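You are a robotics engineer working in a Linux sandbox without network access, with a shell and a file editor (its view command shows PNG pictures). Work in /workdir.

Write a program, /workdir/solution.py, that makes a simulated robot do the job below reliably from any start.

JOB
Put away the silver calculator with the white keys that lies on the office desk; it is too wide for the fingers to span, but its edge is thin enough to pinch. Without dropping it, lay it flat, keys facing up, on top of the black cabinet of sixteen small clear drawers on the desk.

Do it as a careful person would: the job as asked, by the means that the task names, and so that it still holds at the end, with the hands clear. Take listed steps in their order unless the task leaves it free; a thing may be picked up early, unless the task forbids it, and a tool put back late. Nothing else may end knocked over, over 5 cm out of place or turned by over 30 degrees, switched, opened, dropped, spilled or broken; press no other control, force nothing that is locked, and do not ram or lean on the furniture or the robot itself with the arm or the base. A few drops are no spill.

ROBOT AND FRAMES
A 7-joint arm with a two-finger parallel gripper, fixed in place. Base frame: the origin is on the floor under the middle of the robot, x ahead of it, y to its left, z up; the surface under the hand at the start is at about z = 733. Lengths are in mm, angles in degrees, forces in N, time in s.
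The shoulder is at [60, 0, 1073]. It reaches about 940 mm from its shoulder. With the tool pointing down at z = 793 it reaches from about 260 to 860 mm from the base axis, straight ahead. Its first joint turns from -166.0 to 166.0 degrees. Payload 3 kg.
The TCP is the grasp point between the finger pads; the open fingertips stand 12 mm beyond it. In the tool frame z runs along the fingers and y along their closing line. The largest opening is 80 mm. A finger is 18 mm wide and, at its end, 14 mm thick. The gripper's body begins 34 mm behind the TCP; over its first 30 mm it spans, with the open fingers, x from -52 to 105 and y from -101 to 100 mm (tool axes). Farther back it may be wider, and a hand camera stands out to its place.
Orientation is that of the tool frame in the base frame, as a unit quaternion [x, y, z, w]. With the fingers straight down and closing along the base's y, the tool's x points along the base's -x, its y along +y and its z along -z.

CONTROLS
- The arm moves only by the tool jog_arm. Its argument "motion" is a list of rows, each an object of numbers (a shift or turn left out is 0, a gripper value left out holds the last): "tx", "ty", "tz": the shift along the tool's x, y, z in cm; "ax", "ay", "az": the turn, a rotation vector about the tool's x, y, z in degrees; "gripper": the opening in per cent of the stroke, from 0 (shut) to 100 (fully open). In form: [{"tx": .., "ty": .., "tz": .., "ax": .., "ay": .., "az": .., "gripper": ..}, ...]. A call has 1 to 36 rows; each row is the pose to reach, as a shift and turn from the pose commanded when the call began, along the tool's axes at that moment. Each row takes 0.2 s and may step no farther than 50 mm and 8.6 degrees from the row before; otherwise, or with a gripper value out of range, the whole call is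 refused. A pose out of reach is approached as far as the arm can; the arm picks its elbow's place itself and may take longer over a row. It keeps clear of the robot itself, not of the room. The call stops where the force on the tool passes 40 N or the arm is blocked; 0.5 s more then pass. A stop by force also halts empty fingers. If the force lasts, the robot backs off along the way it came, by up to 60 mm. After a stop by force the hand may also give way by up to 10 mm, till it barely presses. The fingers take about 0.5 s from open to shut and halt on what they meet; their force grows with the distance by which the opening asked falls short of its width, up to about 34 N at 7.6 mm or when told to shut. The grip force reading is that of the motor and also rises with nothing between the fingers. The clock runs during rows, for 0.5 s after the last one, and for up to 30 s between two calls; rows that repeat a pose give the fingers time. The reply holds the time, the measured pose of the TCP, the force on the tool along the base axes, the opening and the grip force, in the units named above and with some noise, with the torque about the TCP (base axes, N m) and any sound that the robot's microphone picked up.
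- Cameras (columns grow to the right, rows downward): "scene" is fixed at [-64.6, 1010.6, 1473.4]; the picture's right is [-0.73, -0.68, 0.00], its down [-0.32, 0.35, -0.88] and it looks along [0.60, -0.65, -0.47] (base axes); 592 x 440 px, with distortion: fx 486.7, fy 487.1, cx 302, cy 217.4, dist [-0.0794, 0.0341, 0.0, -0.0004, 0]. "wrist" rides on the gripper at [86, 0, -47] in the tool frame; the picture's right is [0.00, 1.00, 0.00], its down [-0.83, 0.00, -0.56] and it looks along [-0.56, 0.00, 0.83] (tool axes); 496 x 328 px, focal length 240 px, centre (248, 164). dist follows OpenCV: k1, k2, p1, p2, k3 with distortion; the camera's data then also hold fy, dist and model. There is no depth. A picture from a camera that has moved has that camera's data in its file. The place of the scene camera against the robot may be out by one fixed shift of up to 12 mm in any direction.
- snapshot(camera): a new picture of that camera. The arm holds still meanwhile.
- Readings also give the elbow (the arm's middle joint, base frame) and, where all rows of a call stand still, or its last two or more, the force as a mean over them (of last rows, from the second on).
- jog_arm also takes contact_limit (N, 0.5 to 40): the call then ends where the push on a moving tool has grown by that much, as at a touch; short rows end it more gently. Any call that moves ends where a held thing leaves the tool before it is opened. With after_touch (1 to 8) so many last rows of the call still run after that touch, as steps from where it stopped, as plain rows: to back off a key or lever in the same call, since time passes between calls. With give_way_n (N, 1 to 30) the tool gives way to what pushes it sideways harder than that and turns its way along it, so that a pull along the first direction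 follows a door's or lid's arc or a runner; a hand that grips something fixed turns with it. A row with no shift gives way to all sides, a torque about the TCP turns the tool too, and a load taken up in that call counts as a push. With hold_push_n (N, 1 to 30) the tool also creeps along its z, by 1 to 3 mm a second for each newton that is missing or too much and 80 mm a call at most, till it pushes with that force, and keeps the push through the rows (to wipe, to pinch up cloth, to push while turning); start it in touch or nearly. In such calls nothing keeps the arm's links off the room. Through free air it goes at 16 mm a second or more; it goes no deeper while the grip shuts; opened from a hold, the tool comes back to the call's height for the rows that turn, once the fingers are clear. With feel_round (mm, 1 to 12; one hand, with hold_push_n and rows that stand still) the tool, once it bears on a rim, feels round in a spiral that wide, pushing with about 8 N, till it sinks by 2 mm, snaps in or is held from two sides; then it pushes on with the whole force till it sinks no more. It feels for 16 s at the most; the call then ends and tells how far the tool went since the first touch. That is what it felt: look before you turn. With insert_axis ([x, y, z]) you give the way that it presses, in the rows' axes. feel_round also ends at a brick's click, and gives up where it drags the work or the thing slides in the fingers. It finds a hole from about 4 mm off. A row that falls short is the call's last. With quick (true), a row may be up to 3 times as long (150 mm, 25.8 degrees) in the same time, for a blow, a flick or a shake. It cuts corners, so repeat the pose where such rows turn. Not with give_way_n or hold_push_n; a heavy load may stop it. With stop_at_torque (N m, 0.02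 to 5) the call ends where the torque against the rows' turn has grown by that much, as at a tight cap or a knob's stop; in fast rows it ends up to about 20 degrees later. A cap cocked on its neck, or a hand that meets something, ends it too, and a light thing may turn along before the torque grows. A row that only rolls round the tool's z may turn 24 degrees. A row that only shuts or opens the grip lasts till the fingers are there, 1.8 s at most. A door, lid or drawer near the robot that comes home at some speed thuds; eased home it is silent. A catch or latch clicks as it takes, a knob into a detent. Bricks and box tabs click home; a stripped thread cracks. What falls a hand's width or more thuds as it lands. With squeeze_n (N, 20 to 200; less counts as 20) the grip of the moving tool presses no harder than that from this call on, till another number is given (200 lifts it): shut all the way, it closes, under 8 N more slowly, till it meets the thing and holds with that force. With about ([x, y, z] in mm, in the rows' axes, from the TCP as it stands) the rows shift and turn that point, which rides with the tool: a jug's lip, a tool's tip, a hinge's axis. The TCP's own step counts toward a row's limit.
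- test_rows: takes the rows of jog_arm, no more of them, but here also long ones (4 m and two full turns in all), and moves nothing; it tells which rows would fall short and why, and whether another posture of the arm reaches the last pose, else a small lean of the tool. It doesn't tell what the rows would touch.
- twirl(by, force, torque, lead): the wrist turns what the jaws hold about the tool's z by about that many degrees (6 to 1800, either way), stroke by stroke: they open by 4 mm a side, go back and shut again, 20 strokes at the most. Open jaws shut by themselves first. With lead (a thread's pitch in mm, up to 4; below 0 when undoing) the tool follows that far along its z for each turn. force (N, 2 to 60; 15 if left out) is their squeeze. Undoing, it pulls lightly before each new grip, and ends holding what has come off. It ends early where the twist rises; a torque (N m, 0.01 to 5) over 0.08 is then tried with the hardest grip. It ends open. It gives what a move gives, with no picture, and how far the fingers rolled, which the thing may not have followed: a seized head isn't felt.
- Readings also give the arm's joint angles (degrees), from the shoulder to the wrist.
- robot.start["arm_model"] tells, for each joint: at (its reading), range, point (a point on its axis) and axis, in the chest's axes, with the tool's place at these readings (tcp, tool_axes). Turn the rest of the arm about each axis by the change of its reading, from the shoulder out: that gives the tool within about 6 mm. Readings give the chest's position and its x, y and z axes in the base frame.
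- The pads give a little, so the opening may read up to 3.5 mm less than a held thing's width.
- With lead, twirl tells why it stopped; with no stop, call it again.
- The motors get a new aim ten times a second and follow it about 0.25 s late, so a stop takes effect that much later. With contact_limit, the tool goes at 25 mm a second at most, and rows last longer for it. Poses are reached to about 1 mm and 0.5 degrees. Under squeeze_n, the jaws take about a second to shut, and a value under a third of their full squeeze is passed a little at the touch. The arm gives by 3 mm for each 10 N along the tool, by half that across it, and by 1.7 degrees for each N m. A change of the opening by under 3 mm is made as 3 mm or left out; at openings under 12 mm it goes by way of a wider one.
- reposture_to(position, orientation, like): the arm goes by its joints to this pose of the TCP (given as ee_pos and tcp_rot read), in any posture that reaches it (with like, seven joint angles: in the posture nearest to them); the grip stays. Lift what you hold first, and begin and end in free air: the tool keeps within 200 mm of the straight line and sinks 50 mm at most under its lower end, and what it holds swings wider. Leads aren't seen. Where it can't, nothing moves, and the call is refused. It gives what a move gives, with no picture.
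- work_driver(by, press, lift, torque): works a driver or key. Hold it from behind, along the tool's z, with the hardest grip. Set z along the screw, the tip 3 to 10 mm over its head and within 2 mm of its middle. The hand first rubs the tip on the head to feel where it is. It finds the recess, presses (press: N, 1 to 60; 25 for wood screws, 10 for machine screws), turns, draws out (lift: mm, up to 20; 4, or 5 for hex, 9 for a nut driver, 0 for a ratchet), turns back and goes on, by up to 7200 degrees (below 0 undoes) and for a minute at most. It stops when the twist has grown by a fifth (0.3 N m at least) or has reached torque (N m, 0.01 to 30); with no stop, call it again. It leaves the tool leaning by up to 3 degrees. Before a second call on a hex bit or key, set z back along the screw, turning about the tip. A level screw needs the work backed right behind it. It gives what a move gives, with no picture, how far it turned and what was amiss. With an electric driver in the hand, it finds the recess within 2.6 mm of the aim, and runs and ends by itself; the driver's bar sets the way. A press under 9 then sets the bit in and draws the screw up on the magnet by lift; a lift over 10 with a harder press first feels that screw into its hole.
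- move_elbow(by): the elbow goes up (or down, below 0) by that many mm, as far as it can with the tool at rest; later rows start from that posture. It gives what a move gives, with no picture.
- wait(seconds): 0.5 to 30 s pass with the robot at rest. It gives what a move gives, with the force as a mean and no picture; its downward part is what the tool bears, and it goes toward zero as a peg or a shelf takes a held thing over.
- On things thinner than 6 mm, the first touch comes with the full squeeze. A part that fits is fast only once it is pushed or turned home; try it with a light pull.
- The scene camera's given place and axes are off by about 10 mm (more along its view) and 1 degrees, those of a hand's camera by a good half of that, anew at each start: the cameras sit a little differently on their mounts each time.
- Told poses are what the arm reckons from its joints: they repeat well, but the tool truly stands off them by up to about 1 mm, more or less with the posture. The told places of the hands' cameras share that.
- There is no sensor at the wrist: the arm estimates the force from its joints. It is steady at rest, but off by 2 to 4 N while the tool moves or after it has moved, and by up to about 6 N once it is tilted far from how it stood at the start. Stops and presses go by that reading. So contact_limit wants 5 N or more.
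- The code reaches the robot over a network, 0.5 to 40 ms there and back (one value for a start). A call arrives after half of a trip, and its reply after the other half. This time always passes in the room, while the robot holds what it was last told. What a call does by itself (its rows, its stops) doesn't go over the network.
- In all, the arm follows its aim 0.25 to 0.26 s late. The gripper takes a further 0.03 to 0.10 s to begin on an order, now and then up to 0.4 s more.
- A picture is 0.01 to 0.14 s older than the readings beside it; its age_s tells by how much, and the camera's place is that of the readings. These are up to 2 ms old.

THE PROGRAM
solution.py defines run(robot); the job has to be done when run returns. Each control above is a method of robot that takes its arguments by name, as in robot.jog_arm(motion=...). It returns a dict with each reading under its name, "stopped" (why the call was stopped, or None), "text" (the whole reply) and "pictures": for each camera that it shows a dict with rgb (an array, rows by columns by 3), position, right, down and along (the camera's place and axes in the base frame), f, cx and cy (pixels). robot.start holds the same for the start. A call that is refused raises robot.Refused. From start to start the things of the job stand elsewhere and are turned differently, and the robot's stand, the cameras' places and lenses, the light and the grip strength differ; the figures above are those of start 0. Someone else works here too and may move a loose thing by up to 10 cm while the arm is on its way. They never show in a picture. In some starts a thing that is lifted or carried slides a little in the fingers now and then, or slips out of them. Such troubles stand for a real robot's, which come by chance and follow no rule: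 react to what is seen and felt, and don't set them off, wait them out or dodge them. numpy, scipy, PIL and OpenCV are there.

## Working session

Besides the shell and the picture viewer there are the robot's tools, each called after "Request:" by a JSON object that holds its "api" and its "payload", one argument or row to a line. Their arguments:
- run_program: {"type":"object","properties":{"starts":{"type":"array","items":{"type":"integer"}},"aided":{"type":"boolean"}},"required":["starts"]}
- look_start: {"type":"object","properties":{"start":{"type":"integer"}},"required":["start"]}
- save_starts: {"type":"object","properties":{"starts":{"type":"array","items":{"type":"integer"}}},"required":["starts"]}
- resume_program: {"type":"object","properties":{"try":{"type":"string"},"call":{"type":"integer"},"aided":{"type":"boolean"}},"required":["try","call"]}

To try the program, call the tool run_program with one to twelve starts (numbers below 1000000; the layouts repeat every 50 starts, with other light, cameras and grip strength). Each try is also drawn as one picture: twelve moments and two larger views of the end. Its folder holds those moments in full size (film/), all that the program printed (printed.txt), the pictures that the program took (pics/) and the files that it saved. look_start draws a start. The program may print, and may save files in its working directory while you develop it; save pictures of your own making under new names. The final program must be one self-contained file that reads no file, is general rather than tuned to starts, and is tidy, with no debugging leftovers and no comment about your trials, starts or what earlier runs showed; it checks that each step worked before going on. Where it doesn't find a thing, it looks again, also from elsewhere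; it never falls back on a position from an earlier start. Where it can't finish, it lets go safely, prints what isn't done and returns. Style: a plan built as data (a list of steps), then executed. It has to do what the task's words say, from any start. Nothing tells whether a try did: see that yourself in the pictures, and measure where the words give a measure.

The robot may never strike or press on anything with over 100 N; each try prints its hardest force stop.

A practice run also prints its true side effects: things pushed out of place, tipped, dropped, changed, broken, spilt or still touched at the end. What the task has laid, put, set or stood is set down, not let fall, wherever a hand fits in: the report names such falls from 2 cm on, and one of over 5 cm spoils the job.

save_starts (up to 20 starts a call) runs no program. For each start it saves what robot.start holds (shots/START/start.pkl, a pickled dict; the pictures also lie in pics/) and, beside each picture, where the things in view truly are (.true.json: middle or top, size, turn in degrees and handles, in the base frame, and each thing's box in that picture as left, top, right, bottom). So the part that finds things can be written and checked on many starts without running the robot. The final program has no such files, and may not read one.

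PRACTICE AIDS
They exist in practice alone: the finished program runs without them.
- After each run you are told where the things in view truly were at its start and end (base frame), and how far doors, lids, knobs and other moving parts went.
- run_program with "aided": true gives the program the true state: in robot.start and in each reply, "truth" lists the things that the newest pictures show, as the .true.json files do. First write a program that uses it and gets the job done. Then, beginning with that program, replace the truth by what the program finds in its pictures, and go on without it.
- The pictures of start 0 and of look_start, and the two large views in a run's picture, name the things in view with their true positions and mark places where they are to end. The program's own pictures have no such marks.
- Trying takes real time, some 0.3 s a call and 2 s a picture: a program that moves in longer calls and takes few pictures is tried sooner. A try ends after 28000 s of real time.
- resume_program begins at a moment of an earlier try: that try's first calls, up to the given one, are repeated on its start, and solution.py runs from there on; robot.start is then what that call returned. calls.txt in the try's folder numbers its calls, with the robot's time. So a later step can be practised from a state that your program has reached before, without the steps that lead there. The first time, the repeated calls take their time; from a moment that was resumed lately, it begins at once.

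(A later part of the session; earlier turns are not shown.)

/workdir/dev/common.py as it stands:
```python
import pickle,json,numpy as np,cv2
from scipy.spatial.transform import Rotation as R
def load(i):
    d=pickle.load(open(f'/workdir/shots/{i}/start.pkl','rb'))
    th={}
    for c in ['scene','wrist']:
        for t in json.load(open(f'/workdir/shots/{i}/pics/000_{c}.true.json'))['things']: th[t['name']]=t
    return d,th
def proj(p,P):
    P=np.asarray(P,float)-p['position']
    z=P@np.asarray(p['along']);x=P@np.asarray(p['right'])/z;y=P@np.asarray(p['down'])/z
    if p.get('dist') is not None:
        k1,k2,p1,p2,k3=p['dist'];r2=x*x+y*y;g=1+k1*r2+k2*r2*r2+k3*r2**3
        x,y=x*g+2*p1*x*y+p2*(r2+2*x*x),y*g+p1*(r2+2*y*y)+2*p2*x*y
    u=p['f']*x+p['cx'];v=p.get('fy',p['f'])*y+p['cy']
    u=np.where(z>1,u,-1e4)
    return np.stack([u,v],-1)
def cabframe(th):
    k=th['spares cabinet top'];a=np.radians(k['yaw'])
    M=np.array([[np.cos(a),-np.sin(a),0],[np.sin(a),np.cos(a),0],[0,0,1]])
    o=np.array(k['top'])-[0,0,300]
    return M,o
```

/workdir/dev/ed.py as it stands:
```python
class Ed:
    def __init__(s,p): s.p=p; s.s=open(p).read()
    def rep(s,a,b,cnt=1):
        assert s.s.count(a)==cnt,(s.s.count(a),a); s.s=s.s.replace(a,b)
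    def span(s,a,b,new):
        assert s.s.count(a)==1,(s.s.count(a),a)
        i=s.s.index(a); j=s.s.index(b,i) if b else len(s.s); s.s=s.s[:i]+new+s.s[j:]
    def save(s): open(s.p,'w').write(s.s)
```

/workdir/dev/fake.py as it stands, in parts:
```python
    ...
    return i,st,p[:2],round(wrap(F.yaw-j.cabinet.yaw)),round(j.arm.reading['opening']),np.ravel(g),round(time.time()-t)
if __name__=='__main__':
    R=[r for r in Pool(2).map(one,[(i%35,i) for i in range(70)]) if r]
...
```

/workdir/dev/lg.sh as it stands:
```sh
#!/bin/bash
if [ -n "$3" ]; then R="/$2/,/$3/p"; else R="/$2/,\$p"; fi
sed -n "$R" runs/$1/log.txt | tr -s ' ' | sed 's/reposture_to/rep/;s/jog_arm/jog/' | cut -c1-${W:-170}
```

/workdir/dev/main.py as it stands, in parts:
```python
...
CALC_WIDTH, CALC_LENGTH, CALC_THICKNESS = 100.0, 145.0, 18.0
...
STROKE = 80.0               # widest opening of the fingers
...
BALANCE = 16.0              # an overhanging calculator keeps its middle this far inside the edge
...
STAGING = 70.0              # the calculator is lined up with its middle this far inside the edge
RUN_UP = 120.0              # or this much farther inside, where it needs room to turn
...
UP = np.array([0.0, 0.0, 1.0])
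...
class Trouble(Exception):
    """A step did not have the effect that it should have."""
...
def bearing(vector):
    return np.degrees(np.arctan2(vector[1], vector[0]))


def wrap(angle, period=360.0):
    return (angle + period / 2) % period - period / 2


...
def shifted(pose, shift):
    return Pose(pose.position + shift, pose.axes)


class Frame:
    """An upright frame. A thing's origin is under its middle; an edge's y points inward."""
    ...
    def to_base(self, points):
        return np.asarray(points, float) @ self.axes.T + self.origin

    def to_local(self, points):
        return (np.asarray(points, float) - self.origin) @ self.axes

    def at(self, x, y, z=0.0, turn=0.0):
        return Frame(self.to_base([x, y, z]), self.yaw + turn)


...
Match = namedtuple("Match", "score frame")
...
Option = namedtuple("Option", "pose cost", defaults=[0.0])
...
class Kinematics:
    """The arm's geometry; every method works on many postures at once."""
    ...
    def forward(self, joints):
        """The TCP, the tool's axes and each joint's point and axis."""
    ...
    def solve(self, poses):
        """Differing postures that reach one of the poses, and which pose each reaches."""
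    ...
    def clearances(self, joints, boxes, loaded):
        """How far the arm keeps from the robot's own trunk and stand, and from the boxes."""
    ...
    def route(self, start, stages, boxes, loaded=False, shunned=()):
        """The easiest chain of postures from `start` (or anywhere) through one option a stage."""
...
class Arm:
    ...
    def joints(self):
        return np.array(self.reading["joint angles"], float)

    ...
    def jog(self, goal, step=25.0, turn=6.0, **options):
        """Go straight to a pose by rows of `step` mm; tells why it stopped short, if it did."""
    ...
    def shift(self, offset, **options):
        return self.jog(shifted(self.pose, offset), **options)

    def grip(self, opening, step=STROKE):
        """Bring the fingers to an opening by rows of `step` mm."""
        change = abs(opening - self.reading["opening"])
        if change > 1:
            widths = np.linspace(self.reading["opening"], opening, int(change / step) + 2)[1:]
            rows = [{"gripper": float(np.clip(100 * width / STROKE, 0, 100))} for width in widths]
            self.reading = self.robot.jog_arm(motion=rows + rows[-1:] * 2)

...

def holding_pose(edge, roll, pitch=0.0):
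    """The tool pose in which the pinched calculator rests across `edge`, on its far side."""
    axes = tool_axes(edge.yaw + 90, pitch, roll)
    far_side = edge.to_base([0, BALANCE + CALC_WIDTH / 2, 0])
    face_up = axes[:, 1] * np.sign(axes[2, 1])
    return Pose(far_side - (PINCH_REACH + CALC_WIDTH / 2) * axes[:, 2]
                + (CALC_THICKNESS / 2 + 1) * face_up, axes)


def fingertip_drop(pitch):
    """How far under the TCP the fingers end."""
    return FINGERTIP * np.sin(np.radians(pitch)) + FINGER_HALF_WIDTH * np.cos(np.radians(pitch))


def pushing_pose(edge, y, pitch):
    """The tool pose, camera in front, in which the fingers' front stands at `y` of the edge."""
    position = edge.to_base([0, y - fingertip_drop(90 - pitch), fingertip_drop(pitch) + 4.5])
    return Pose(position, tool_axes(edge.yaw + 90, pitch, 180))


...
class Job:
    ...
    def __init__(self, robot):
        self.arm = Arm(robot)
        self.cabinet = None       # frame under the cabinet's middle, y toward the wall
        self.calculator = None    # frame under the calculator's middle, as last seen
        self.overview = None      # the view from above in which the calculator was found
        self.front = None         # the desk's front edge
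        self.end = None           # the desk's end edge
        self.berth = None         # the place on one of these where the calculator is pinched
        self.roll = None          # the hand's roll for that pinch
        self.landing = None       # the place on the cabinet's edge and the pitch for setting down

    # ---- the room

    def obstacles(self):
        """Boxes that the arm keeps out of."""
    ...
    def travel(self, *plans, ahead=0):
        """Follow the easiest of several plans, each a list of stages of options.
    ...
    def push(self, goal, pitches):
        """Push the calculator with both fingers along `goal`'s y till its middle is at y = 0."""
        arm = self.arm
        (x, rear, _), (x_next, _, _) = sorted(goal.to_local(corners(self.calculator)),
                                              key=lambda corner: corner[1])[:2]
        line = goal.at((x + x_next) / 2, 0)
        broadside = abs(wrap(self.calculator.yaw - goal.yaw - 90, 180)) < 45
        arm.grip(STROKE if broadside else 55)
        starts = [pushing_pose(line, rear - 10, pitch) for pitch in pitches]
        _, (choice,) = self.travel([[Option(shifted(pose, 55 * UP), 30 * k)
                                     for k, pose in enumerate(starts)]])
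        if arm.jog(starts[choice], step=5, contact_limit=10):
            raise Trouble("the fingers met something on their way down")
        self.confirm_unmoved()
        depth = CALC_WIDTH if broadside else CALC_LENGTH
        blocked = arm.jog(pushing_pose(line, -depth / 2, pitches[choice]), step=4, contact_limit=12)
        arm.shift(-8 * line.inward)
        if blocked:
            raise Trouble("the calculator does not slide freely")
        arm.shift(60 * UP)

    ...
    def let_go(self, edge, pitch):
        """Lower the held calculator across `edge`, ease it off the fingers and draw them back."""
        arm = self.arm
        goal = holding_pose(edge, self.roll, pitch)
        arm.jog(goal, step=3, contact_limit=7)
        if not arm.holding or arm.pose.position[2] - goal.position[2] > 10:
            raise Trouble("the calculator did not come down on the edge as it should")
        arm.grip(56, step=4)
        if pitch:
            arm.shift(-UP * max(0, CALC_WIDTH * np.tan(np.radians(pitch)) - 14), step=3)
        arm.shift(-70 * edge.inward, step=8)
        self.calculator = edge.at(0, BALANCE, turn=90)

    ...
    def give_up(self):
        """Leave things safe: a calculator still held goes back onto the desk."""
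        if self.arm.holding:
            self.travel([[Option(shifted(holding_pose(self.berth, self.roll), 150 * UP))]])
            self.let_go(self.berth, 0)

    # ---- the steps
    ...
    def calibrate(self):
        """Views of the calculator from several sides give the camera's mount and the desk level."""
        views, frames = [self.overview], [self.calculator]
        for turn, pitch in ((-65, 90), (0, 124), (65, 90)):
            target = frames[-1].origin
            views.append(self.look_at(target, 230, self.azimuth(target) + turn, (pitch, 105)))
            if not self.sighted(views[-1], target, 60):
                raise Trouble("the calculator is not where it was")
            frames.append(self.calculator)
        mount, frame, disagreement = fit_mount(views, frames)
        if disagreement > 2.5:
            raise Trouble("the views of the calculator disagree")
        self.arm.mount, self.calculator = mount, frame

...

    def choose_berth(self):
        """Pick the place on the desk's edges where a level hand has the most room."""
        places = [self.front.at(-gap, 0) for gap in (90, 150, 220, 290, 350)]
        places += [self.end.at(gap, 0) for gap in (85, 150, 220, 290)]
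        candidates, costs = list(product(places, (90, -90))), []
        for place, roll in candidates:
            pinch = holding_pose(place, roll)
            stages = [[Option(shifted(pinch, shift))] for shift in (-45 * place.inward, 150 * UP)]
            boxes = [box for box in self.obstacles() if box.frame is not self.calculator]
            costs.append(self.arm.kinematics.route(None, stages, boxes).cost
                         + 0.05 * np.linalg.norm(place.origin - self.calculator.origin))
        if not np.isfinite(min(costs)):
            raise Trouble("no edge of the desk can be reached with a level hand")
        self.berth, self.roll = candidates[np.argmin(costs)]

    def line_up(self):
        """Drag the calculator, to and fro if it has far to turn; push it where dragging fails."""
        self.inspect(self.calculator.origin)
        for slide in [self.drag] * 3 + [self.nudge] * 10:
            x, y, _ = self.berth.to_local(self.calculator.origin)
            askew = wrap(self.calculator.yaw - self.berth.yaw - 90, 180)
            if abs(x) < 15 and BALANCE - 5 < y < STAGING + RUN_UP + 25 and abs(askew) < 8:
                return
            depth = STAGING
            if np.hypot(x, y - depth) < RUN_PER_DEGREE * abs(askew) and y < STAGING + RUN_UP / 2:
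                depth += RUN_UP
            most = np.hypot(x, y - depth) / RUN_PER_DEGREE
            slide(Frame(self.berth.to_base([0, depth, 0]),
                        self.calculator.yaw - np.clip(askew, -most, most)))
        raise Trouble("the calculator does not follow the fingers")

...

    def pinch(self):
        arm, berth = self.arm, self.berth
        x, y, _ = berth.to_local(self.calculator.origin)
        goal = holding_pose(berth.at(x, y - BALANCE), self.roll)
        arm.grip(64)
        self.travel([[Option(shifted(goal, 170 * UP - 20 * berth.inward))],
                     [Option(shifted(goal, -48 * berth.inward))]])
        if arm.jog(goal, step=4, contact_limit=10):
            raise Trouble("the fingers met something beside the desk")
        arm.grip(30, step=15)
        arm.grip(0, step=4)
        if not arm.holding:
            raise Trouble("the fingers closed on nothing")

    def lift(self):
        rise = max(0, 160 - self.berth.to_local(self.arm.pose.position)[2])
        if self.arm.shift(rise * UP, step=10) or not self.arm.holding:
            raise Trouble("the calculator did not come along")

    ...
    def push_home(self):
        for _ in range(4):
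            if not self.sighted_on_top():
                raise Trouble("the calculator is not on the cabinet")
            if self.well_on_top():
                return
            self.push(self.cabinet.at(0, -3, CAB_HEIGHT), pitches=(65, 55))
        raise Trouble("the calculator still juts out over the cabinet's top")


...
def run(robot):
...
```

```bash
cd /workdir && grep -m1 berth runs/017_start62/log.txt; W=150 dev/lg.sh 017_start62 '> push it part' '> find' | head -36; echo; W=150 dev/lg.sh 017_start59 '> push it part' '> find' | head -14;  grep -m1 berth runs/017_start59/log.txt; grep "true in" runs/017_start59/log.txt | tr -s ' ' | uniq
```

```text
  berth [ 176.1 -610.9    0. ] -90 shoulder [-109.9 -847.2  338.3]
> push it part way over the edge
 jog 76.1 [79.1, -419.5, 913.9] F [-0.7, -0.3, -2.0] op 80.1 0.0 q [-68 4 -19 137 1 59 -1] 
 rep 77.9 [128.2, -465.6, 806.0] F [0.5, 0.7, 0.2] op 80.1 0.0 q [-67 19 -13 142 12 20 -47] 
 jog 80.7 [127.5, -465.9, 751.0] F [-0.2, 0.0, 0.9] op 80.1 0.2 q [-71 28 -8 139 17 13 -50] 
 match calc 0.72 [ 82.1 -416.7 734.6] -44.8
 jog 85.5 [82.5, -423.1, 751.5] F [1.3, -2.2, 0.0] op 80.1 0.0 q [-77 24 -6 148 18 8 -56] 
 jog 86.3 [87.6, -427.7, 751.1] F [-0.7, -0.3, -0.7] op 80.1 0.1 q [-76 25 -7 147 18 8 -55] 
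 jog 87.4 [88.6, -427.9, 811.0] F [0.0, -0.3, -2.0] op 80.1 0.1 q [-69 14 -15 150 11 16 -50] 
 rep 89.4 [39.7, -381.5, 914.4] F [0.6, -1.4, -1.5] op 80.1 0.0 q [-72 -3 -21 145 -1 57 1] 
 match calc 0.91 [ 40.2 -380. 734.6] -45.1
 calc err [ 0.2 -0. 0.6] -1.1 true in cab [ 176.4 -596. 9.4] 90
> pinch its overhanging side
 jog 92.4 [39.9, -381.5, 914.2] F [0.7, -1.4, -1.4] op 64.0 0.2 q [-72 -2 -21 145 -1 57 1] 
 rep 95.5 [-0.3, -341.0, 915.0] F [1.5, -1.1, -3.1] op 64.0 0.0 q [-100 13 -35 162 90 98 98] 
 REFUSED rep it found no way there; nothing moved [ -20. -321.5 744.6] [-109. 54. -25. 142. 95. 111. 80.]
 rep 96.3 [-0.1, -340.9, 914.9] F [1.5, -0.9, -3.1] op 64.0 0.1 q [-100 13 -35 162 90 98 98] 
 REFUSED rep it found no way there; nothing moved [ -20. -321.5 744.6] [-132. 48. -8. 142. 86. 95. 80.]
 rep 97.6 [-13.8, -419.9, 975.3] F [2.4, 0.3, -4.4] op 64.0 0.0 q [-95 4 -33 154 96 90 112] 
 rep 98.3 [-13.9, -419.5, 975.0] F [1.9, 0.4, -3.8] op 64.0 0.1 q [-95 4 -33 155 96 90 112] 
 rep 99.6 [0.1, -340.6, 913.9] F [0.8, -2.1, -1.8] op 64.0 0.0 q [-84 16 -50 162 92 102 98] 
 REFUSED rep it found no way there; nothing moved [ -20. -321.5 744.6] [-88. 65. -39. 143. 107. 130. 83.]
 jog 101.1 [-0.4, -340.6, 1014.7] F [0.7, -0.6, -3.5] op 64.0 0.1 q [-87 -23 -51 168 80 75 118] 
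 rep 103.0 [0.4, -341.2, 914.3] F [2.1, -0.7, -1.6] op 64.0 0.0 q [-86 16 -49 162 92 102 98] 
 REFUSED rep it found no way there; nothing moved [ -20. -321.5 744.6] [-109. 54. -25. 142. 95. 111. 80.]
 rep 103.9 [0.3, -341.1, 914.5] F [1.5, -1.1, -1.4] op 64.0 0.1 q [-86 16 -49 162 92 102 98] 
 REFUSED rep it found no way there; nothing moved [ -20. -321.5 744.6] [-88. 65. -39. 143. 107. 130. 83.]
 rep 105.3 [-13.7, -420.1, 974.8] F [1.2, -0.9, -3.8] op 64.0 0.0 q [-96 5 -33 154 96 90 112] 
 rep 106.1 [-13.6, -419.8, 974.6] F [1.2, -0.9, -3.9] op 64.0 0.1 q [-96 5 -33 154 96 90 112] 
 rep 107.1 [-0.2, -340.6, 914.1] F [0.1, -2.0, -2.1] op 64.0 0.1 q [-104 12 -32 162 90 96 98] 
 REFUSED rep it found no way there; nothing moved [ -20. -321.5 744.6] [-132. 48. -8. 142. 86. 95. 80.]
 jog 108.7 [-0.6, -340.8, 1014.7] F [2.0, -0.1, -3.8] op 64.0 0.0 q [-104 -17 -34 168 84 83 117] 
 rep 110.3 [0.2, -341.3, 914.6] F [0.2, -0.5, -0.9] op 64.0 0.0 q [-104 12 -32 161 90 97 98] 
 REFUSED rep it found no way there; nothing moved [ -20. -321.5 744.6] [-123. 50. -15. 142. 90. 102. 79.]
 rep 111.2 [0.2, -341.2, 914.9] F [0.2, -0.5, -0.8] op 64.0 0.1 q [-104 12 -32 161 90 97 98] 
 REFUSED rep it found no way there; nothing moved [ -20. -321.5 744.6] [-97. 59. -34. 142. 101. 122. 81.]
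 rep 112.5 [-13.6, -420.3, 975.3] F [0.8, 0.1, -3.0] op 64.0 0.1 q [-99 4 -29 154 96 90 112] 

> push it part way over the edge
 jog 101.3 [357.5, -85.0, 901.4] F [3.1, 1.1, -2.2] op 80.0 0.0 q [-125 41 103 155 -41 67 33] 
 REFUSED rep it found no way there; nothing moved [350.5 -15.3 793.9] [-105. 47. 75. 165. -90. 45. -42.]
 rep 104.6 [350.1, -15.1, 793.9] F [0.3, 0.0, 0.8] op 80.0 0.1 q [-137 -29 122 152 -113 -27 8] 
 jog 107.5 [350.5, -15.9, 738.7] F [-2.1, -0.1, 0.0] op 80.0 0.1 q [-151 -34 136 156 -86 -23 -21] 
 match calc 0.82 [358.1 -84.8 722.4] -83.4
 jog 116.0 [365.5, -143.2, 740.5] F [-0.6, -0.8, -1.0] op 80.0 0.0 q [-163 -45 128 144 -97 -33 -23] 
 jog 117.1 [366.0, -149.5, 740.4] F [0.3, -1.7, -1.0] op 80.0 0.0 q [-164 -45 128 143 -98 -33 -23] 
 jog 117.8 [365.0, -141.3, 740.4] F [0.3, -0.9, -1.1] op 80.0 0.1 q [-162 -44 128 144 -97 -32 -23] 
 jog 119.0 [365.3, -141.4, 800.7] F [-1.6, -0.8, 1.3] op 80.0 0.0 q [-157 -35 121 143 -118 -32 -5] 
 rep 122.1 [376.5, -257.9, 901.2] F [0.2, 0.9, 1.4] op 80.0 0.1 q [-122 28 83 138 -29 64 23] 
 match calc 0.92 [ 373. -207.6 722.4] -82.4
 TROUBLE the calculator does not overhang as it should
> find the calculator
  berth [ 252.3 -526.2    0. ] 90 shoulder [ -57.  -807.9  350.7]
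 calc err [-2.7 1.9 -9.9] 0.1 true in cab [ -61.3 -489.1 17. ] 80
 calc err [0.3 0.7 0.4] 0.6 true in cab [ -61.3 -489.1 17. ] 80
 calc err [0.3 0.7 0.4] 0.6 true in cab [ -66.4 -486.3 9.6] 79
 calc err [0.6 0.5 0.4] 0.9 true in cab [ 14.8 -538.8 9.6] 79
 calc err [2.2 1. 0.4] 0.5 true in cab [ 63.9 -524.7 9.6] -1
 calc err [3.3 0.6 0.4] 1.2 true in cab [ 188.9 -524.1 9.6] -1
 calc err [1.7 0.8 0.4] 1.5 true in cab [ 188.9 -524.1 9.6] -1
 calc err [2.2 0.4 0.4] 1.1 true in cab [ 237. -526.1 9.6] -1
 calc err [ -9.8 -2.1 -55.6] -179.9 true in cab [ 79.1 -54. 365.6] -90
 calc err [1.1 1.6 0.4] 1.2 true in cab [ 81.5 -2.9 309.6] -90
```

View /workdir/runs/017_start62/film.png

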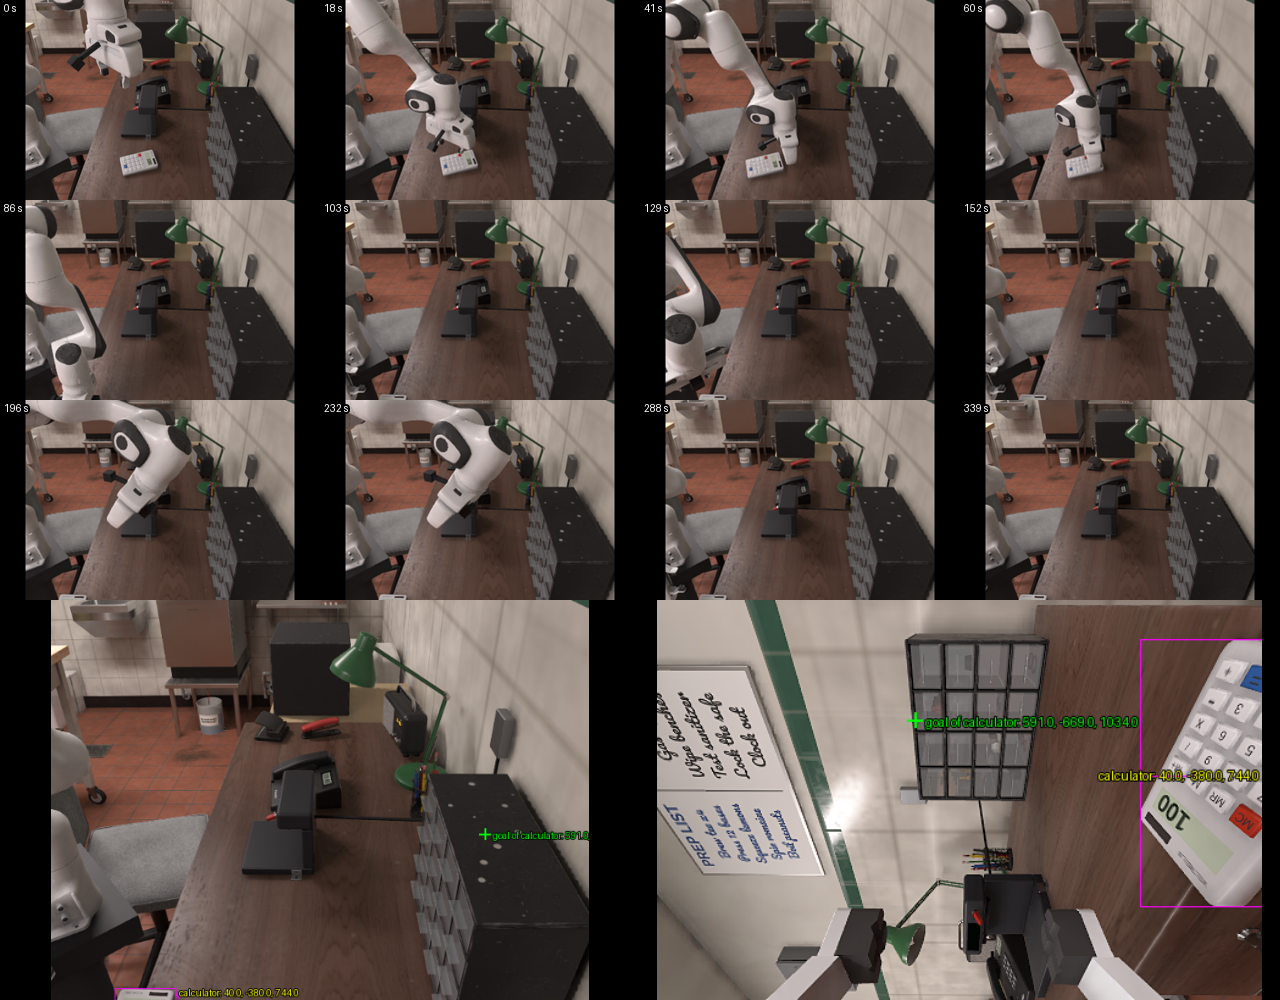

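Request:
{"api": "save_starts", "payload": {
  "starts": [50,51,52,53,54,55,56,57,58,59,60,61,62,63,64,65,66,67,68,69]
}}

```text
shots/50: start.pkl, pics/000_scene.true.json, pics/000_wrist.true.json
shots/51: start.pkl, pics/000_scene.true.json, pics/000_wrist.true.json
shots/52: start.pkl, pics/000_scene.true.json, pics/000_wrist.true.json
shots/53: start.pkl, pics/000_scene.true.json, pics/000_wrist.true.json
shots/54: start.pkl, pics/000_scene.true.json, pics/000_wrist.true.json
shots/55: start.pkl, pics/000_scene.true.json, pics/000_wrist.true.json
shots/56: start.pkl, pics/000_scene.true.json, pics/000_wrist.true.json
shots/57: start.pkl, pics/000_scene.true.json, pics/000_wrist.true.json
shots/58: start.pkl, pics/000_scene.true.json, pics/000_wrist.true.json
shots/59: start.pkl, pics/000_scene.true.json, pics/000_wrist.true.json
shots/60: start.pkl, pics/000_scene.true.json, pics/000_wrist.true.json
shots/61: start.pkl, pics/000_scene.true.json, pics/000_wrist.true.json
shots/62: start.pkl, pics/000_scene.true.json, pics/000_wrist.true.json
shots/63: start.pkl, pics/000_scene.true.json, pics/000_wrist.true.json
shots/64: start.pkl, pics/000_scene.true.json, pics/000_wrist.true.json
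shots/65: start.pkl, pics/000_scene.true.json, pics/000_wrist.true.json
shots/66: start.pkl, pics/000_scene.true.json, pics/000_wrist.true.json
shots/67: start.pkl, pics/000_scene.true.json, pics/000_wrist.true.json
shots/68: start.pkl, pics/000_scene.true.json, pics/000_wrist.true.json
shots/69: start.pkl, pics/000_scene.true.json, pics/000_wrist.true.json
```

Request:
{"api": "save_starts", "payload": {
  "starts": [70,71,72,73,74,75,76,77,78,79,80,81,82,83,84,100,101,102,103,104]
}}

```text
shots/70: start.pkl, pics/000_scene.true.json, pics/000_wrist.true.json
shots/71: start.pkl, pics/000_scene.true.json, pics/000_wrist.true.json
shots/72: start.pkl, pics/000_scene.true.json, pics/000_wrist.true.json
shots/73: start.pkl, pics/000_scene.true.json, pics/000_wrist.true.json
shots/74: start.pkl, pics/000_scene.true.json, pics/000_wrist.true.json
shots/75: start.pkl, pics/000_scene.true.json, pics/000_wrist.true.json
shots/76: start.pkl, pics/000_scene.true.json, pics/000_wrist.true.json
shots/77: start.pkl, pics/000_scene.true.json, pics/000_wrist.true.json
shots/78: start.pkl, pics/000_scene.true.json, pics/000_wrist.true.json
shots/79: start.pkl, pics/000_scene.true.json, pics/000_wrist.true.json
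shots/80: start.pkl, pics/000_scene.true.json, pics/000_wrist.true.json
shots/81: start.pkl, pics/000_scene.true.json, pics/000_wrist.true.json
shots/82: start.pkl, pics/000_scene.true.json, pics/000_wrist.true.json
shots/83: start.pkl, pics/000_scene.true.json, pics/000_wrist.true.json
shots/84: start.pkl, pics/000_scene.true.json, pics/000_wrist.true.json
shots/100: start.pkl, pics/000_scene.true.json, pics/000_wrist.true.json
shots/101: start.pkl, pics/000_scene.true.json, pics/000_wrist.true.json
shots/102: start.pkl, pics/000_scene.true.json, pics/000_wrist.true.json
shots/103: start.pkl, pics/000_scene.true.json, pics/000_wrist.true.json
shots/104: start.pkl, pics/000_scene.true.json, pics/000_wrist.true.json
```

Request:
{"api": "save_starts", "payload": {
  "starts": [105,106,107,108,109,110,111,112,113,114,115,116,117,118,119,120,121,122,123,124]
}}

```text
shots/105: start.pkl, pics/000_scene.true.json, pics/000_wrist.true.json
shots/106: start.pkl, pics/000_scene.true.json, pics/000_wrist.true.json
shots/107: start.pkl, pics/000_scene.true.json, pics/000_wrist.true.json
shots/108: start.pkl, pics/000_scene.true.json, pics/000_wrist.true.json
shots/109: start.pkl, pics/000_scene.true.json, pics/000_wrist.true.json
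shots/110: start.pkl, pics/000_scene.true.json, pics/000_wrist.true.json
shots/111: start.pkl, pics/000_scene.true.json, pics/000_wrist.true.json
shots/112: start.pkl, pics/000_scene.true.json, pics/000_wrist.true.json
shots/113: start.pkl, pics/000_scene.true.json, pics/000_wrist.true.json
shots/114: start.pkl, pics/000_scene.true.json, pics/000_wrist.true.json
shots/115: start.pkl, pics/000_scene.true.json, pics/000_wrist.true.json
shots/116: start.pkl, pics/000_scene.true.json, pics/000_wrist.true.json
shots/117: start.pkl, pics/000_scene.true.json, pics/000_wrist.true.json
shots/118: start.pkl, pics/000_scene.true.json, pics/000_wrist.true.json
shots/119: start.pkl, pics/000_scene.true.json, pics/000_wrist.true.json
shots/120: start.pkl, pics/000_scene.true.json, pics/000_wrist.true.json
shots/121: start.pkl, pics/000_scene.true.json, pics/000_wrist.true.json
shots/122: start.pkl, pics/000_scene.true.json, pics/000_wrist.true.json
shots/123: start.pkl, pics/000_scene.true.json, pics/000_wrist.true.json
shots/124: start.pkl, pics/000_scene.true.json, pics/000_wrist.true.json
```

Request:
{"api": "save_starts", "payload": {
  "starts": [125,126,127,128,129,130,131,132,133,134,162,212,262,312,157,207,159,209,160,210]
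}}

```text
shots/125: start.pkl, pics/000_scene.true.json, pics/000_wrist.true.json
shots/126: start.pkl, pics/000_scene.true.json, pics/000_wrist.true.json
shots/127: start.pkl, pics/000_scene.true.json, pics/000_wrist.true.json
shots/128: start.pkl, pics/000_scene.true.json, pics/000_wrist.true.json
shots/129: start.pkl, pics/000_scene.true.json, pics/000_wrist.true.json
shots/130: start.pkl, pics/000_scene.true.json, pics/000_wrist.true.json
shots/131: start.pkl, pics/000_scene.true.json, pics/000_wrist.true.json
shots/132: start.pkl, pics/000_scene.true.json, pics/000_wrist.true.json
shots/133: start.pkl, pics/000_scene.true.json, pics/000_wrist.true.json
shots/134: start.pkl, pics/000_scene.true.json, pics/000_wrist.true.json
shots/162: start.pkl, pics/000_scene.true.json, pics/000_wrist.true.json
shots/212: start.pkl, pics/000_scene.true.json, pics/000_wrist.true.json
shots/262: start.pkl, pics/000_scene.true.json, pics/000_wrist.true.json
shots/312: start.pkl, pics/000_scene.true.json, pics/000_wrist.true.json
shots/157: start.pkl, pics/000_scene.true.json, pics/000_wrist.true.json
shots/207: start.pkl, pics/000_scene.true.json, pics/000_wrist.true.json
shots/159: start.pkl, pics/000_scene.true.json, pics/000_wrist.true.json
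shots/209: start.pkl, pics/000_scene.true.json, pics/000_wrist.true.json
shots/160: start.pkl, pics/000_scene.true.json, pics/000_wrist.true.json
shots/210: start.pkl, pics/000_scene.true.json, pics/000_wrist.true.json
```

```bash
cd /workdir && cat > dev/stands.py <<'E'
import sys,os; sys.path.insert(0,'dev')
from common import *
img=np.full((800,1100,3),255,np.uint8)
P=lambda p:(int(p[0]*0.9+400),int(-p[1]*0.9-100))
cv2.rectangle(img,P((-440,-610)),P((260,0)),(0,0,0),1)
miss=[]
for i in sorted(map(int,os.listdir('shots'))):
    d,th=load(i)
    if 'spares cabinet top' not in th: miss.append(i); continue
    M,o=cabframe(th); s=(np.array([60,0,1073])-o)@M; x=np.array([1,0,0])@M
    cv2.circle(img,P(s),3,(0,0,255),-1); cv2.line(img,P(s),P(s+25*x),(0,0,255),1); cv2.putText(img,str(i),P(s+[4,-8,0]),0,0.33,(0,0,0))
    if 'calculator' in th: cv2.circle(img,P((np.array(th['calculator']['centre'])-o)@M),3,(0,160,0),-1)
cv2.imwrite('/tmp/st.png',img); print(miss)
E
python3 dev/stands.py
```

```text
[]
```

View /tmp/st.png

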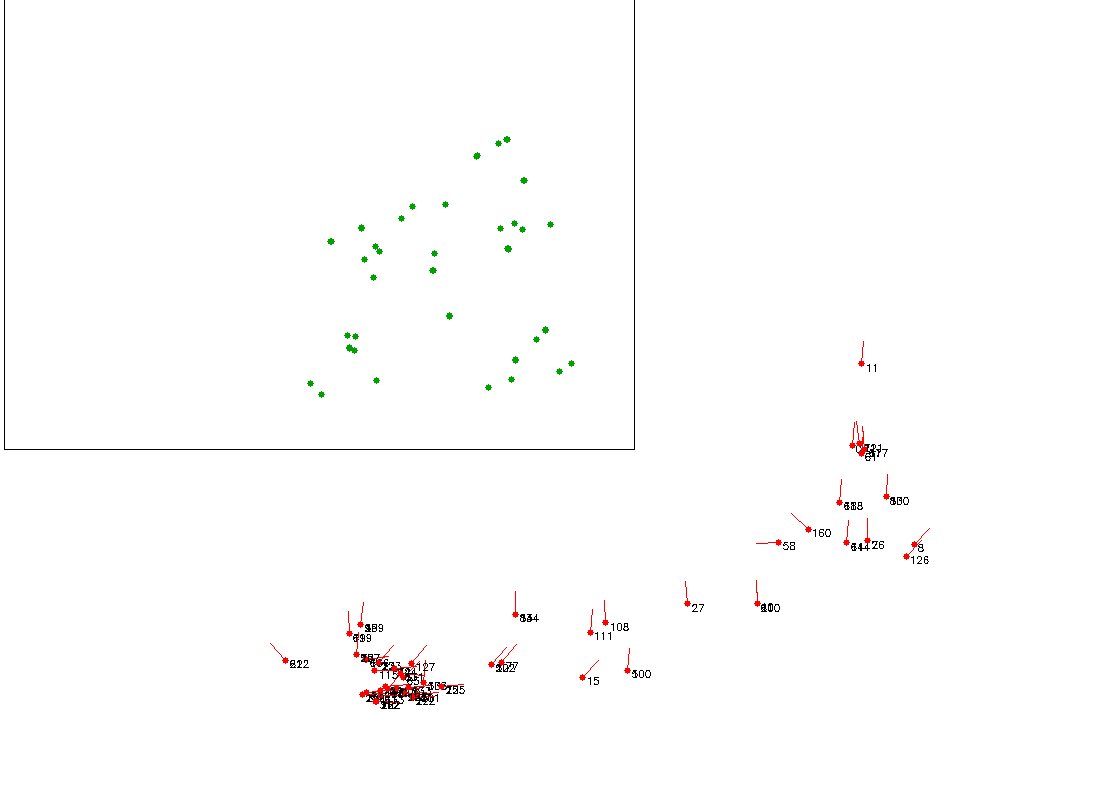

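```bash
cd /workdir && cp dev/main.py dev/main_v5.py && cat > /tmp/e.py <<'E'
import sys; sys.path.insert(0,'dev')
from ed import Ed
e=Ed('dev/main.py')
e.rep('''def fingertip_drop(pitch):''','''def straddling_pose(edge, roll, pitch):
    """The tool pose in which open fingers pass over and under the calculator lying flat there."""
    sink = max(0, CALC_WIDTH * np.tan(np.radians(pitch)) - 14)
    return shifted(holding_pose(edge, roll, pitch), -sink * UP)


def pinch_approach(edge, roll, pitch):
    """The stages by which the hand comes down beside the overhanging calculator."""
    pose = straddling_pose(edge, roll, pitch)
    return [[Option(shifted(pose, rise * UP - back * edge.inward))]
            for rise, back in ((170, 20), (0, 48))]


def fingertip_drop(pitch):''')
e.rep('def holding_pose(edge, roll, pitch=0.0):','def holding_pose(edge, roll, pitch):')
e.rep('''        self.roll = None          # the hand's roll for that pinch
''','''        self.roll = None          # the hand's roll for that pinch
        self.pitch = None         # and its pitch
        self.tried = []           # the berths at which a pinch has been tried
''')
e.rep('''        if pitch:
            arm.shift(-UP * max(0, CALC_WIDTH * np.tan(np.radians(pitch)) - 14), step=3)
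''','''        if pitch:
            arm.shift(straddling_pose(edge, self.roll, pitch).position - goal.position, step=3)
''')
e.rep('''            self.travel([[Option(shifted(holding_pose(self.berth, self.roll), 150 * UP))]])
            self.let_go(self.berth, 0)
''','''            above = shifted(holding_pose(self.berth, self.roll, self.pitch), 150 * UP)
            self.travel([[Option(above)]])
            self.let_go(self.berth, self.pitch)
''')
e.span('''    def choose_berth(self):''','''    def line_up(''','''    def choose_berth(self):
        """Pick the place on the desk's edges where the hand, level if it can be, has most room."""
        places = [self.front.at(-gap, 0) for gap in (65, 150, 220, 290, 350)]
        places += [self.end.at(gap, 0) for gap in (80, 150, 220, 290)]
        boxes = [box for box in self.obstacles() if box.frame is not self.calculator]
        candidates, costs = list(product((0, 15, 24), places, (90, -90))), []
        for pitch, place, roll in candidates:
            cost = 8 * pitch + 0.05 * np.linalg.norm(place.origin - self.calculator.origin)
            cost += sum(80 * np.allclose(place.origin, berth.origin) for berth in self.tried)
            if cost < min(costs, default=np.inf):
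                stages = pinch_approach(place, roll, pitch)
                cost += self.arm.kinematics.route(None, stages, boxes).cost
            costs.append(cost)
        if not np.isfinite(min(costs)):
            raise Trouble("no edge of the desk can be reached from the side")
        self.pitch, self.berth, self.roll = candidates[np.argmin(costs)]

''')
e.span('''    def pinch(self):''','''    def lift(''','''    def pinch(self):
        arm = self.arm
        x, y, _ = self.berth.to_local(self.calculator.origin)
        grasp = self.berth.at(x, y - BALANCE), self.roll, self.pitch
        self.tried.append(self.berth)
        arm.grip(64)
        self.travel(pinch_approach(*grasp))
        if arm.jog(straddling_pose(*grasp), step=4, contact_limit=10):
            raise Trouble("the fingers met something beside the desk")
        if self.pitch:
            arm.jog(holding_pose(*grasp), step=3)
        arm.grip(0, step=4)
        if not arm.holding:
            raise Trouble("the fingers closed on nothing")

''')
e.rep('''            if abs(x) < 15 and BALANCE - 5 < y < STAGING + RUN_UP + 25 and abs(askew) < 8:
                return
''','''            leeway = min(14, 6 + y / 8)    # so much is squared up by the push over the edge
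            if abs(x) < 15 and BALANCE - 5 < y < STAGING + RUN_UP + 25 and abs(askew) < leeway:
                return
''')
e.span('''        arm.grip(STROKE if broadside else 55)''','''        arm.shift(-8 * line.inward)''','''        opening, depth = (STROKE, CALC_WIDTH) if broadside else (55, CALC_LENGTH)
        strokes = [[pushing_pose(line, y, pitch) for y in (rear - 10, -depth / 2)]
                   for pitch in pitches]
        plans = [[[Option(shifted(pose, 55 * UP), 20 * rank)] for pose in stroke]
                 for rank, stroke in enumerate(strokes)]
        arm.grip(opening)
        start, end = strokes[self.travel(*plans, ahead=1)[0]]
        if arm.jog(start, step=5, contact_limit=10):
            raise Trouble("the fingers met something on their way down")
        self.confirm_unmoved()
        blocked = arm.jog(end, step=4, contact_limit=12)
''')
e.save()
E
python3 /tmp/e.py && cat > dev/sim.py <<'E'
"""offline kinematic rehearsal of the whole plan on random stands"""
import os; os.environ['OMP_NUM_THREADS']=os.environ['OPENBLAS_NUM_THREADS']='1'
import sys,time,io,contextlib; sys.path.insert(0,'dev')
from common import load
import main; from main import *
from multiprocessing import Pool
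np.set_printoptions(suppress=True,precision=0,linewidth=200)
class Fake:
    class Refused(Exception): pass
    def __init__(s,d): s.start=d; s.r=dict(d,stopped=None); s.K=Kinematics(d); s.ev=[]; s.gap=(999,''); s.own=(999,'')
    def step(s):
        f=sys._getframe()
        while f.f_back.f_code.co_name!='run': f=f.f_back
        return f.f_code.co_name
    def track(s,Q):
        j=s.job; own,room=s.K.clearances(np.array(Q),j.obstacles()[3:8],j.arm.holding)
        s.gap=min(s.gap,(round(room.min()),s.step())); s.own=min(s.own,(round(own.min()),s.step()))
    def reposture_to(s,position,like,orientation):
        if s.K.clearances(np.array([like]),[],False)[0][0]<-8 or like[3]>164:
            s.ev.append('R:'+s.step()); raise s.Refused()
        s.track(np.linspace(s.r['joint angles'],like,12)[1:])
        s.r=dict(s.r); s.r.update({'ee_pos':position,'tcp_rot':orientation,'joint angles':like,'stopped':None}); return s.r
    def wait(s,**k): return s.r
    def snapshot(s,**k): return s.r
    def jog_arm(s,motion,**k):
        if 'gripper' in motion[0]:
            o=motion[-1]['gripper']*.8
            s.r=dict(s.r,opening=16 if o<1 and s.step()=='pinch' else o); return s.r
        P=s.job.arm.pose; q=np.array([s.r['joint angles']],float); K=s.K; Q=[]; stop=None
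        for m in motion:
            p=P.position+P.axes@[m['tx'],m['ty'],m['tz']]*10; A=P.axes@Rotation.from_rotvec([m['ax'],m['ay'],m['az']],degrees=True).as_matrix()
            for _ in range(8):
                tcp,tool,pts,ax=K.forward(q); err=np.r_[(p-tcp[0])/300,Rotation.from_matrix(A@tool[0].T).as_rotvec()]
                if np.linalg.norm(err)<5e-4: break
                J=np.c_[np.cross(ax[0],tcp-pts[0])/300,ax[0]]
                q=np.clip(q+np.degrees(J@np.linalg.solve(J.T@J+1e-3*np.eye(6),err)),K.low+2,K.high-2)
            Q.append(q[0])
            if np.linalg.norm(err)>0.01: stop='short'; s.ev.append('short:'+s.step()); break
        s.track(Q)
        if k.get('contact_limit')==5: stop='touch'
        s.r=dict(s.r); s.r.update({'ee_pos':tcp[0],'tcp_rot':Rotation.from_matrix(tool[0]).as_quat(),'joint angles':q[0],'stopped':stop}); return s.r
J0=Job
class SimJob(J0):
    def __init__(s,r):
        J0.__init__(s,r); r.job=s; s.true=r.calc; s.cabinet=c=r.cab; s.front=c.at(260,-610); s.end=c.at(260,-610,turn=90); s.n=0
    def sighted(s,view,centre,radius):
        ok=abs(centre[2]-s.true.origin[2])<50
        if ok: s.calculator=s.true
        return ok
    def confirm_unmoved(s): s.true=s.next; s.n+=1
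    def drag(s,goal): s.next=goal; J0.drag(s,goal)
    def push(s,goal,pitches):
        s.next=Frame(goal.to_base([goal.to_local(s.true.origin)[0],0,0]),s.true.yaw-wrap(s.true.yaw-goal.yaw,90)); J0.push(s,goal,pitches)
    def let_go(s,*a): J0.let_go(s,*a); s.true=s.calculator
main.Job=SimJob
def case(seed):
    if seed<1000:
        d,th=load(seed); k=th['spares cabinet top']; c=th['calculator']
        cab=Frame(np.array(k['top'])-300*UP,k['yaw']); return d,cab,Frame([*c['centre'][:2],cab.origin[2]],c['yaw'])
    rng=np.random.default_rng(seed); d,_=load(17)
    while 1:
        sh=np.array([rng.uniform(-280,640),rng.uniform(-920,-480),0]); B=Frame(sh,rng.choice([0,45,90,135,180])+rng.uniform(-6,6)).at(-60,0)
        pl=B.to_base([(x,y,0) for x in np.linspace(-210,180,9) for y in np.linspace(-140,230,9)])
        gap=np.hypot(np.maximum(pl[:,0]-260,0),np.maximum(-610-pl[:,1],0)).min()
        p=np.array([rng.uniform(-110,195),rng.uniform(-550,-240),0])
        az=[wrap(bearing(t-sh)-B.yaw) for t in (p,np.zeros(3))]
        if 55<gap<170 and np.linalg.norm(sh)<920 and 280<np.linalg.norm(p-sh)<650 and -70<min(az) and max(az)<100: break
    cab=Frame(B.to_local([0,0,rng.uniform(720,742)]),-B.yaw)
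    return d,cab,cab.at(*p,turn=rng.uniform(-180,180))
def one(seed):
    try: d,cab,calc=case(seed)
    except KeyError: return None
    r=Fake(d); r.cab,r.calc=cab,calc; t=time.time()
    main.fit_mount=lambda v,f:(np.ones(6)*1e-6,f[-1],0); main.search_cabinet=main.align=lambda *a,**k:Match(1,cab)
    main.find_desk_corner=lambda *a:(r.job.front,r.job.end)
    with contextlib.redirect_stdout(io.StringIO()) as o: main.run(r)
    j=r.job; out=o.getvalue().strip().split('\n'); ev={e:r.ev.count(e) for e in r.ev}
    bad=len(out)>1 or ev or r.gap[0]<10 or r.own[0]<0 or j.pitch
    return out[-1].startswith('The'),bool(bad),f"{seed} sh{cab.to_local(r.K.shoulder)[:2]} {-cab.yaw:.0f} b{j.berth and cab.to_local(j.berth.origin)[:2]} {j.roll} p{j.pitch} land {j.landing and j.landing[1]} n{j.n} room{r.gap} own{r.own} {ev} {time.time()-t:.0f}s "+' | '.join(x[:75] for x in dict.fromkeys(out[:-1]))
if __name__=='__main__':
    seeds=eval(sys.argv[1]); R=[r for r in Pool(2).map(one,seeds,1) if r]
    print(len(R),'done',sum(r[0] for r in R))
    for r in R:
        if r[1] or len(seeds)<8: print('ok ' if r[0] else 'BAD',r[2])
E
time python3 dev/sim.py "[62,59,58,160,126,108]"
```

```text
6 done 6
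ok  62 sh[-127. -845.] 133 b[ 260. -530.] 90 p15 land 10 n3 room(27, 'line_up') own(155, 'find_calculator') {} 8s 
ok  59 sh[ -43. -805.] 84 b[ 260. -530.] 90 p0 land 24 n3 room(42, 'calibrate') own(41, 'calibrate') {'R:calibrate': 7} 7s 
ok  58 sh[ 421. -714.] -177 b[ 260. -320.] 90 p0 land 0 n4 room(65, 'push_home') own(95, 'find_calculator') {} 9s 
ok  160 sh[ 453. -699.] 136 b[ -90. -610.] -90 p0 land 0 n3 room(26, 'calibrate') own(156, 'find_calculator') {} 6s 
ok  126 sh[ 562. -729.] 46 b[ 260. -320.] 90 p0 land 0 n3 room(65, 'push_home') own(39, 'measure_cabinet') {} 6s 
ok  108 sh[ 228. -803.] 93 b[ 260. -320.] 90 p0 land 0 n4 room(65, 'push_home') own(146, 'find_calculator') {} 8s 
real	0m24.619s
user	0m42.057s
sys	0m1.:00s
```

```bash
cd /workdir && time python3 dev/sim.py "list(range(1000,1130))" | cut -c1-260
```

```text
130 done 128
ok  1002 sh[-108. -867.] 139 b[ 260. -530.] 90 p15 land 15 n3 room(65, 'push_home') own(112, 'find_calculator') {} 7s 
ok  1010 sh[ -88. -908.] 132 b[ 260. -530.] 90 p15 land 10 n3 room(81, 'carry') own(114, 'find_calculator') {} 6s 
ok  1012 sh[  30. -859.] 139 b[ 260. -530.] 90 p0 land 20 n3 room(65, 'push_home') own(102, 'push_over_edge') {'short:line_up': 1} 6s 
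ok  1023 sh[ -79. -886.] 137 b[ 260. -530.] 90 p15 land 15 n3 room(35, 'calibrate') own(113, 'find_calculator') {} 7s 
ok  1035 sh[ -32. -793.] 92 b[ 260. -530.] 90 p0 land 24 n3 room(65, 'push_home') own(61, 'push_over_edge') {'short:line_up': 1} 6s 
ok  1038 sh[  94. -855.] 132 b[ 260. -460.] 90 p0 land 24 n3 room(28, 'calibrate') own(108, 'line_up') {'short:set_down': 1} 6s 
ok  1042 sh[ 610. -653.] 137 b[ 110. -610.] -90 p0 land 0 n3 room(4, 'find_calculator') own(124, 'find_calculator') {} 6s 
ok  1043 sh[-126. -875.] 94 b[ 195. -610.] 90 p0 land 10 n3 room(5, 'line_up') own(77, 'pinch') {} 6s 
ok  1053 sh[ 594. -685.] 46 b[ 260. -320.] 90 p0 land 0 n3 room(-70, 'find_calculator') own(49, 'pinch') {} 6s 
ok  1063 sh[ 605. -567.] 140 b[ 110. -610.] 90 p0 land 0 n3 room(9, 'find_calculator') own(120, 'find_calculator') {} 6s 
ok  1072 sh[ 490. -670.] 174 b[  40. -610.] 90 p0 land 0 n3 room(65, 'push_home') own(91, 'calibrate') {'R:calibrate': 5} 8s 
ok  1088 sh[ -56. -911.] -1 b[ 260. -530.] 90 p15 land 15 n3 room(65, 'push_home') own(85, 'push_over_edge') {} 7s 
ok  1093 sh[-256. -816.] 92 b[ 195. -610.] 90 p0 land 0 n3 room(9, 'line_up') own(116, 'find_calculator') {} 5s 
ok  1097 sh[ 617. -503.] 131 b[ 195. -610.] 90 p0 land 0 n3 room(-2, 'find_calculator') own(88, 'push_over_edge') {} 5s 
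ok  1118 sh[  47. -813.] 87 b[ 260. -460.] 90 p0 land 24 n3 room(64, 'carry') own(108, 'find_calculator') {'short:line_up': 1} 5s 
BAD 1120 sh[ 175. -818.] 93 bNone None pNone land None n0 room(231, 'calibrate') own(109, 'find_calculator') {'R:calibrate': 72} 11s Could not calibrate the hand camera: the arm has no free way there
ok  1123 sh[ 457. -602.] 177 b[  40. -610.] 90 p0 land 0 n3 room(65, 'push_home') own(110, 'find_calculator') {'R:calibrate': 2} 7s 
BAD 1126 sh[ 583. -707.] 93 b[ 110. -610.] -90 p0 land 0 n3 room(57, 'find_calculator') own(123, 'find_calculator') {'short:push_home': 8} 28s Could not push it fully onto the top: the arm has no free way there
real	6m46.621s
user	12m52.040s
sys	0m17.273s
```

```bash
cd /workdir && sed -i "s/s.ev.append('short:'+s.step())/s.ev.append('short:'+s.step()+str(np.round(s.r['joint angles']).astype(int))+str(q[0].astype(int)))/" dev/sim.py && sed -i 's/pitches=(65, 55))/pitches=(65, 55, 42))/; s/self.azimuth(target) + turn, (pitch, 105)))/self.azimuth(target) + turn, (pitch, 105, 80)))/' dev/main.py && python3 dev/sim.py "[1038,1012,1035,1118,1120,1126]" | tr -s ' ' | cut -c1-260; python3 -c "
import sys; sys.path.insert(0,'dev')
from common import *
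print(load(0)[0]['arm_model']['range'])"; grep -h -A4 "> set it down" runs/01[2-7]*/log.txt | grep jog | awk 'NR%4==1' | sed 's/.*q//' | tr -s ' ' | head -30 | tr '\n' ' '
```

```text
6 done 5
ok 1038 sh[ 94. -855.] 132 b[ 260. -460.] 90 p0 land 24 n3 room(28, 'calibrate') own(108, 'line_up') {'short:set_down[-15 34 -26 88 154 5 -50][ -3 24 -37 104 162 10 -58]': 1} 7s 
ok 1012 sh[ 30. -859.] 139 b[ 260. -530.] 90 p0 land 20 n3 room(65, 'push_home') own(102, 'push_over_edge') {'short:line_up[-24 26 -36 155 78 15 94][ 14 14 -79 164 47 19 117]': 1} 6s 
ok 1035 sh[ -32. -793.] 92 b[ 260. -530.] 90 p0 land 24 n3 room(65, 'push_home') own(61, 'push_over_edge') {'short:line_up[ -79 23 16 157 -79 6 -163][-121 3 70 169 -16 9 -207]': 1} 6s 
ok 1118 sh[ 47. -813.] 87 b[ 260. -460.] 90 p0 land 24 n3 room(64, 'carry') own(108, 'find_calculator') {'short:line_up[ 42 29 -46 154 76 21 101][ 74 20 -83 161 53 26 117]': 1} 6s 
BAD 1120 sh[ 175. -818.] 93 bNone None pNone land None n0 room(78, 'calibrate') own(65, 'calibrate') {'R:calibrate': 72} 17s Could not calibrate the hand camera: the arm has no free way there
ok 1126 sh[ 583. -707.] 93 b[ 110. -610.] -90 p0 land 0 n4 room(57, 'find_calculator') own(123, 'find_calculator') {} 8s 
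[[-164.0, 164.0], [-99.0, 99.0], [-164.0, 164.0], [6.0, 174.0], [-164.0, 164.0], [-33.0, 179.0], [-209.0, 119.0]]
 [ 56 35 -7 94 -119 55 50]   [ 74 36 -9 91 -144 41 -113]   [ 95 27 -23 98 150 23 -55]   [ 71 22 -14 115 -107 68 -129]   [ 11 22 -25 106 148 26 -54]   [ 76 34 14 79 132 -3 -50]   [ 66 28 -19 108 -111 60 -126]   [ 78 36 14 76 134 -4 -52]   [103 35 -21 86 152 18 -52]   [ 77 30 7 86 142 3 -56]   [ 91 33 -4 80 144 -1 -52]   [ 34 28 10 105 -128 60 -129]   [ 52 26 -18 110 -128 53 62]   [ 58 16 -26 115 154 28 -62]   [ 78 35 9 78 133 -2 -48]   [ 98 34 -22 88 149 19 -50]   [ 38 37 23 96 -124 70 -138]   [ 23 29 18 86 138 0 -58]   [ 54 22 19 119 -114 78 51]   [ 90 32 3 86 144 4 -56]   [ 58 33 -23 91 152 20 -54]   [ 82 34 2 81 141 2 -54]   [ 8 20 11 109 -144 36 -121]   [-11 29 8 91 142 6 -59]   [-13 24 13 99 145 10 -63]   [ 75 23 -16 113 -112 62 -127]   [107 20 -27 108 158 24 -63]  
```

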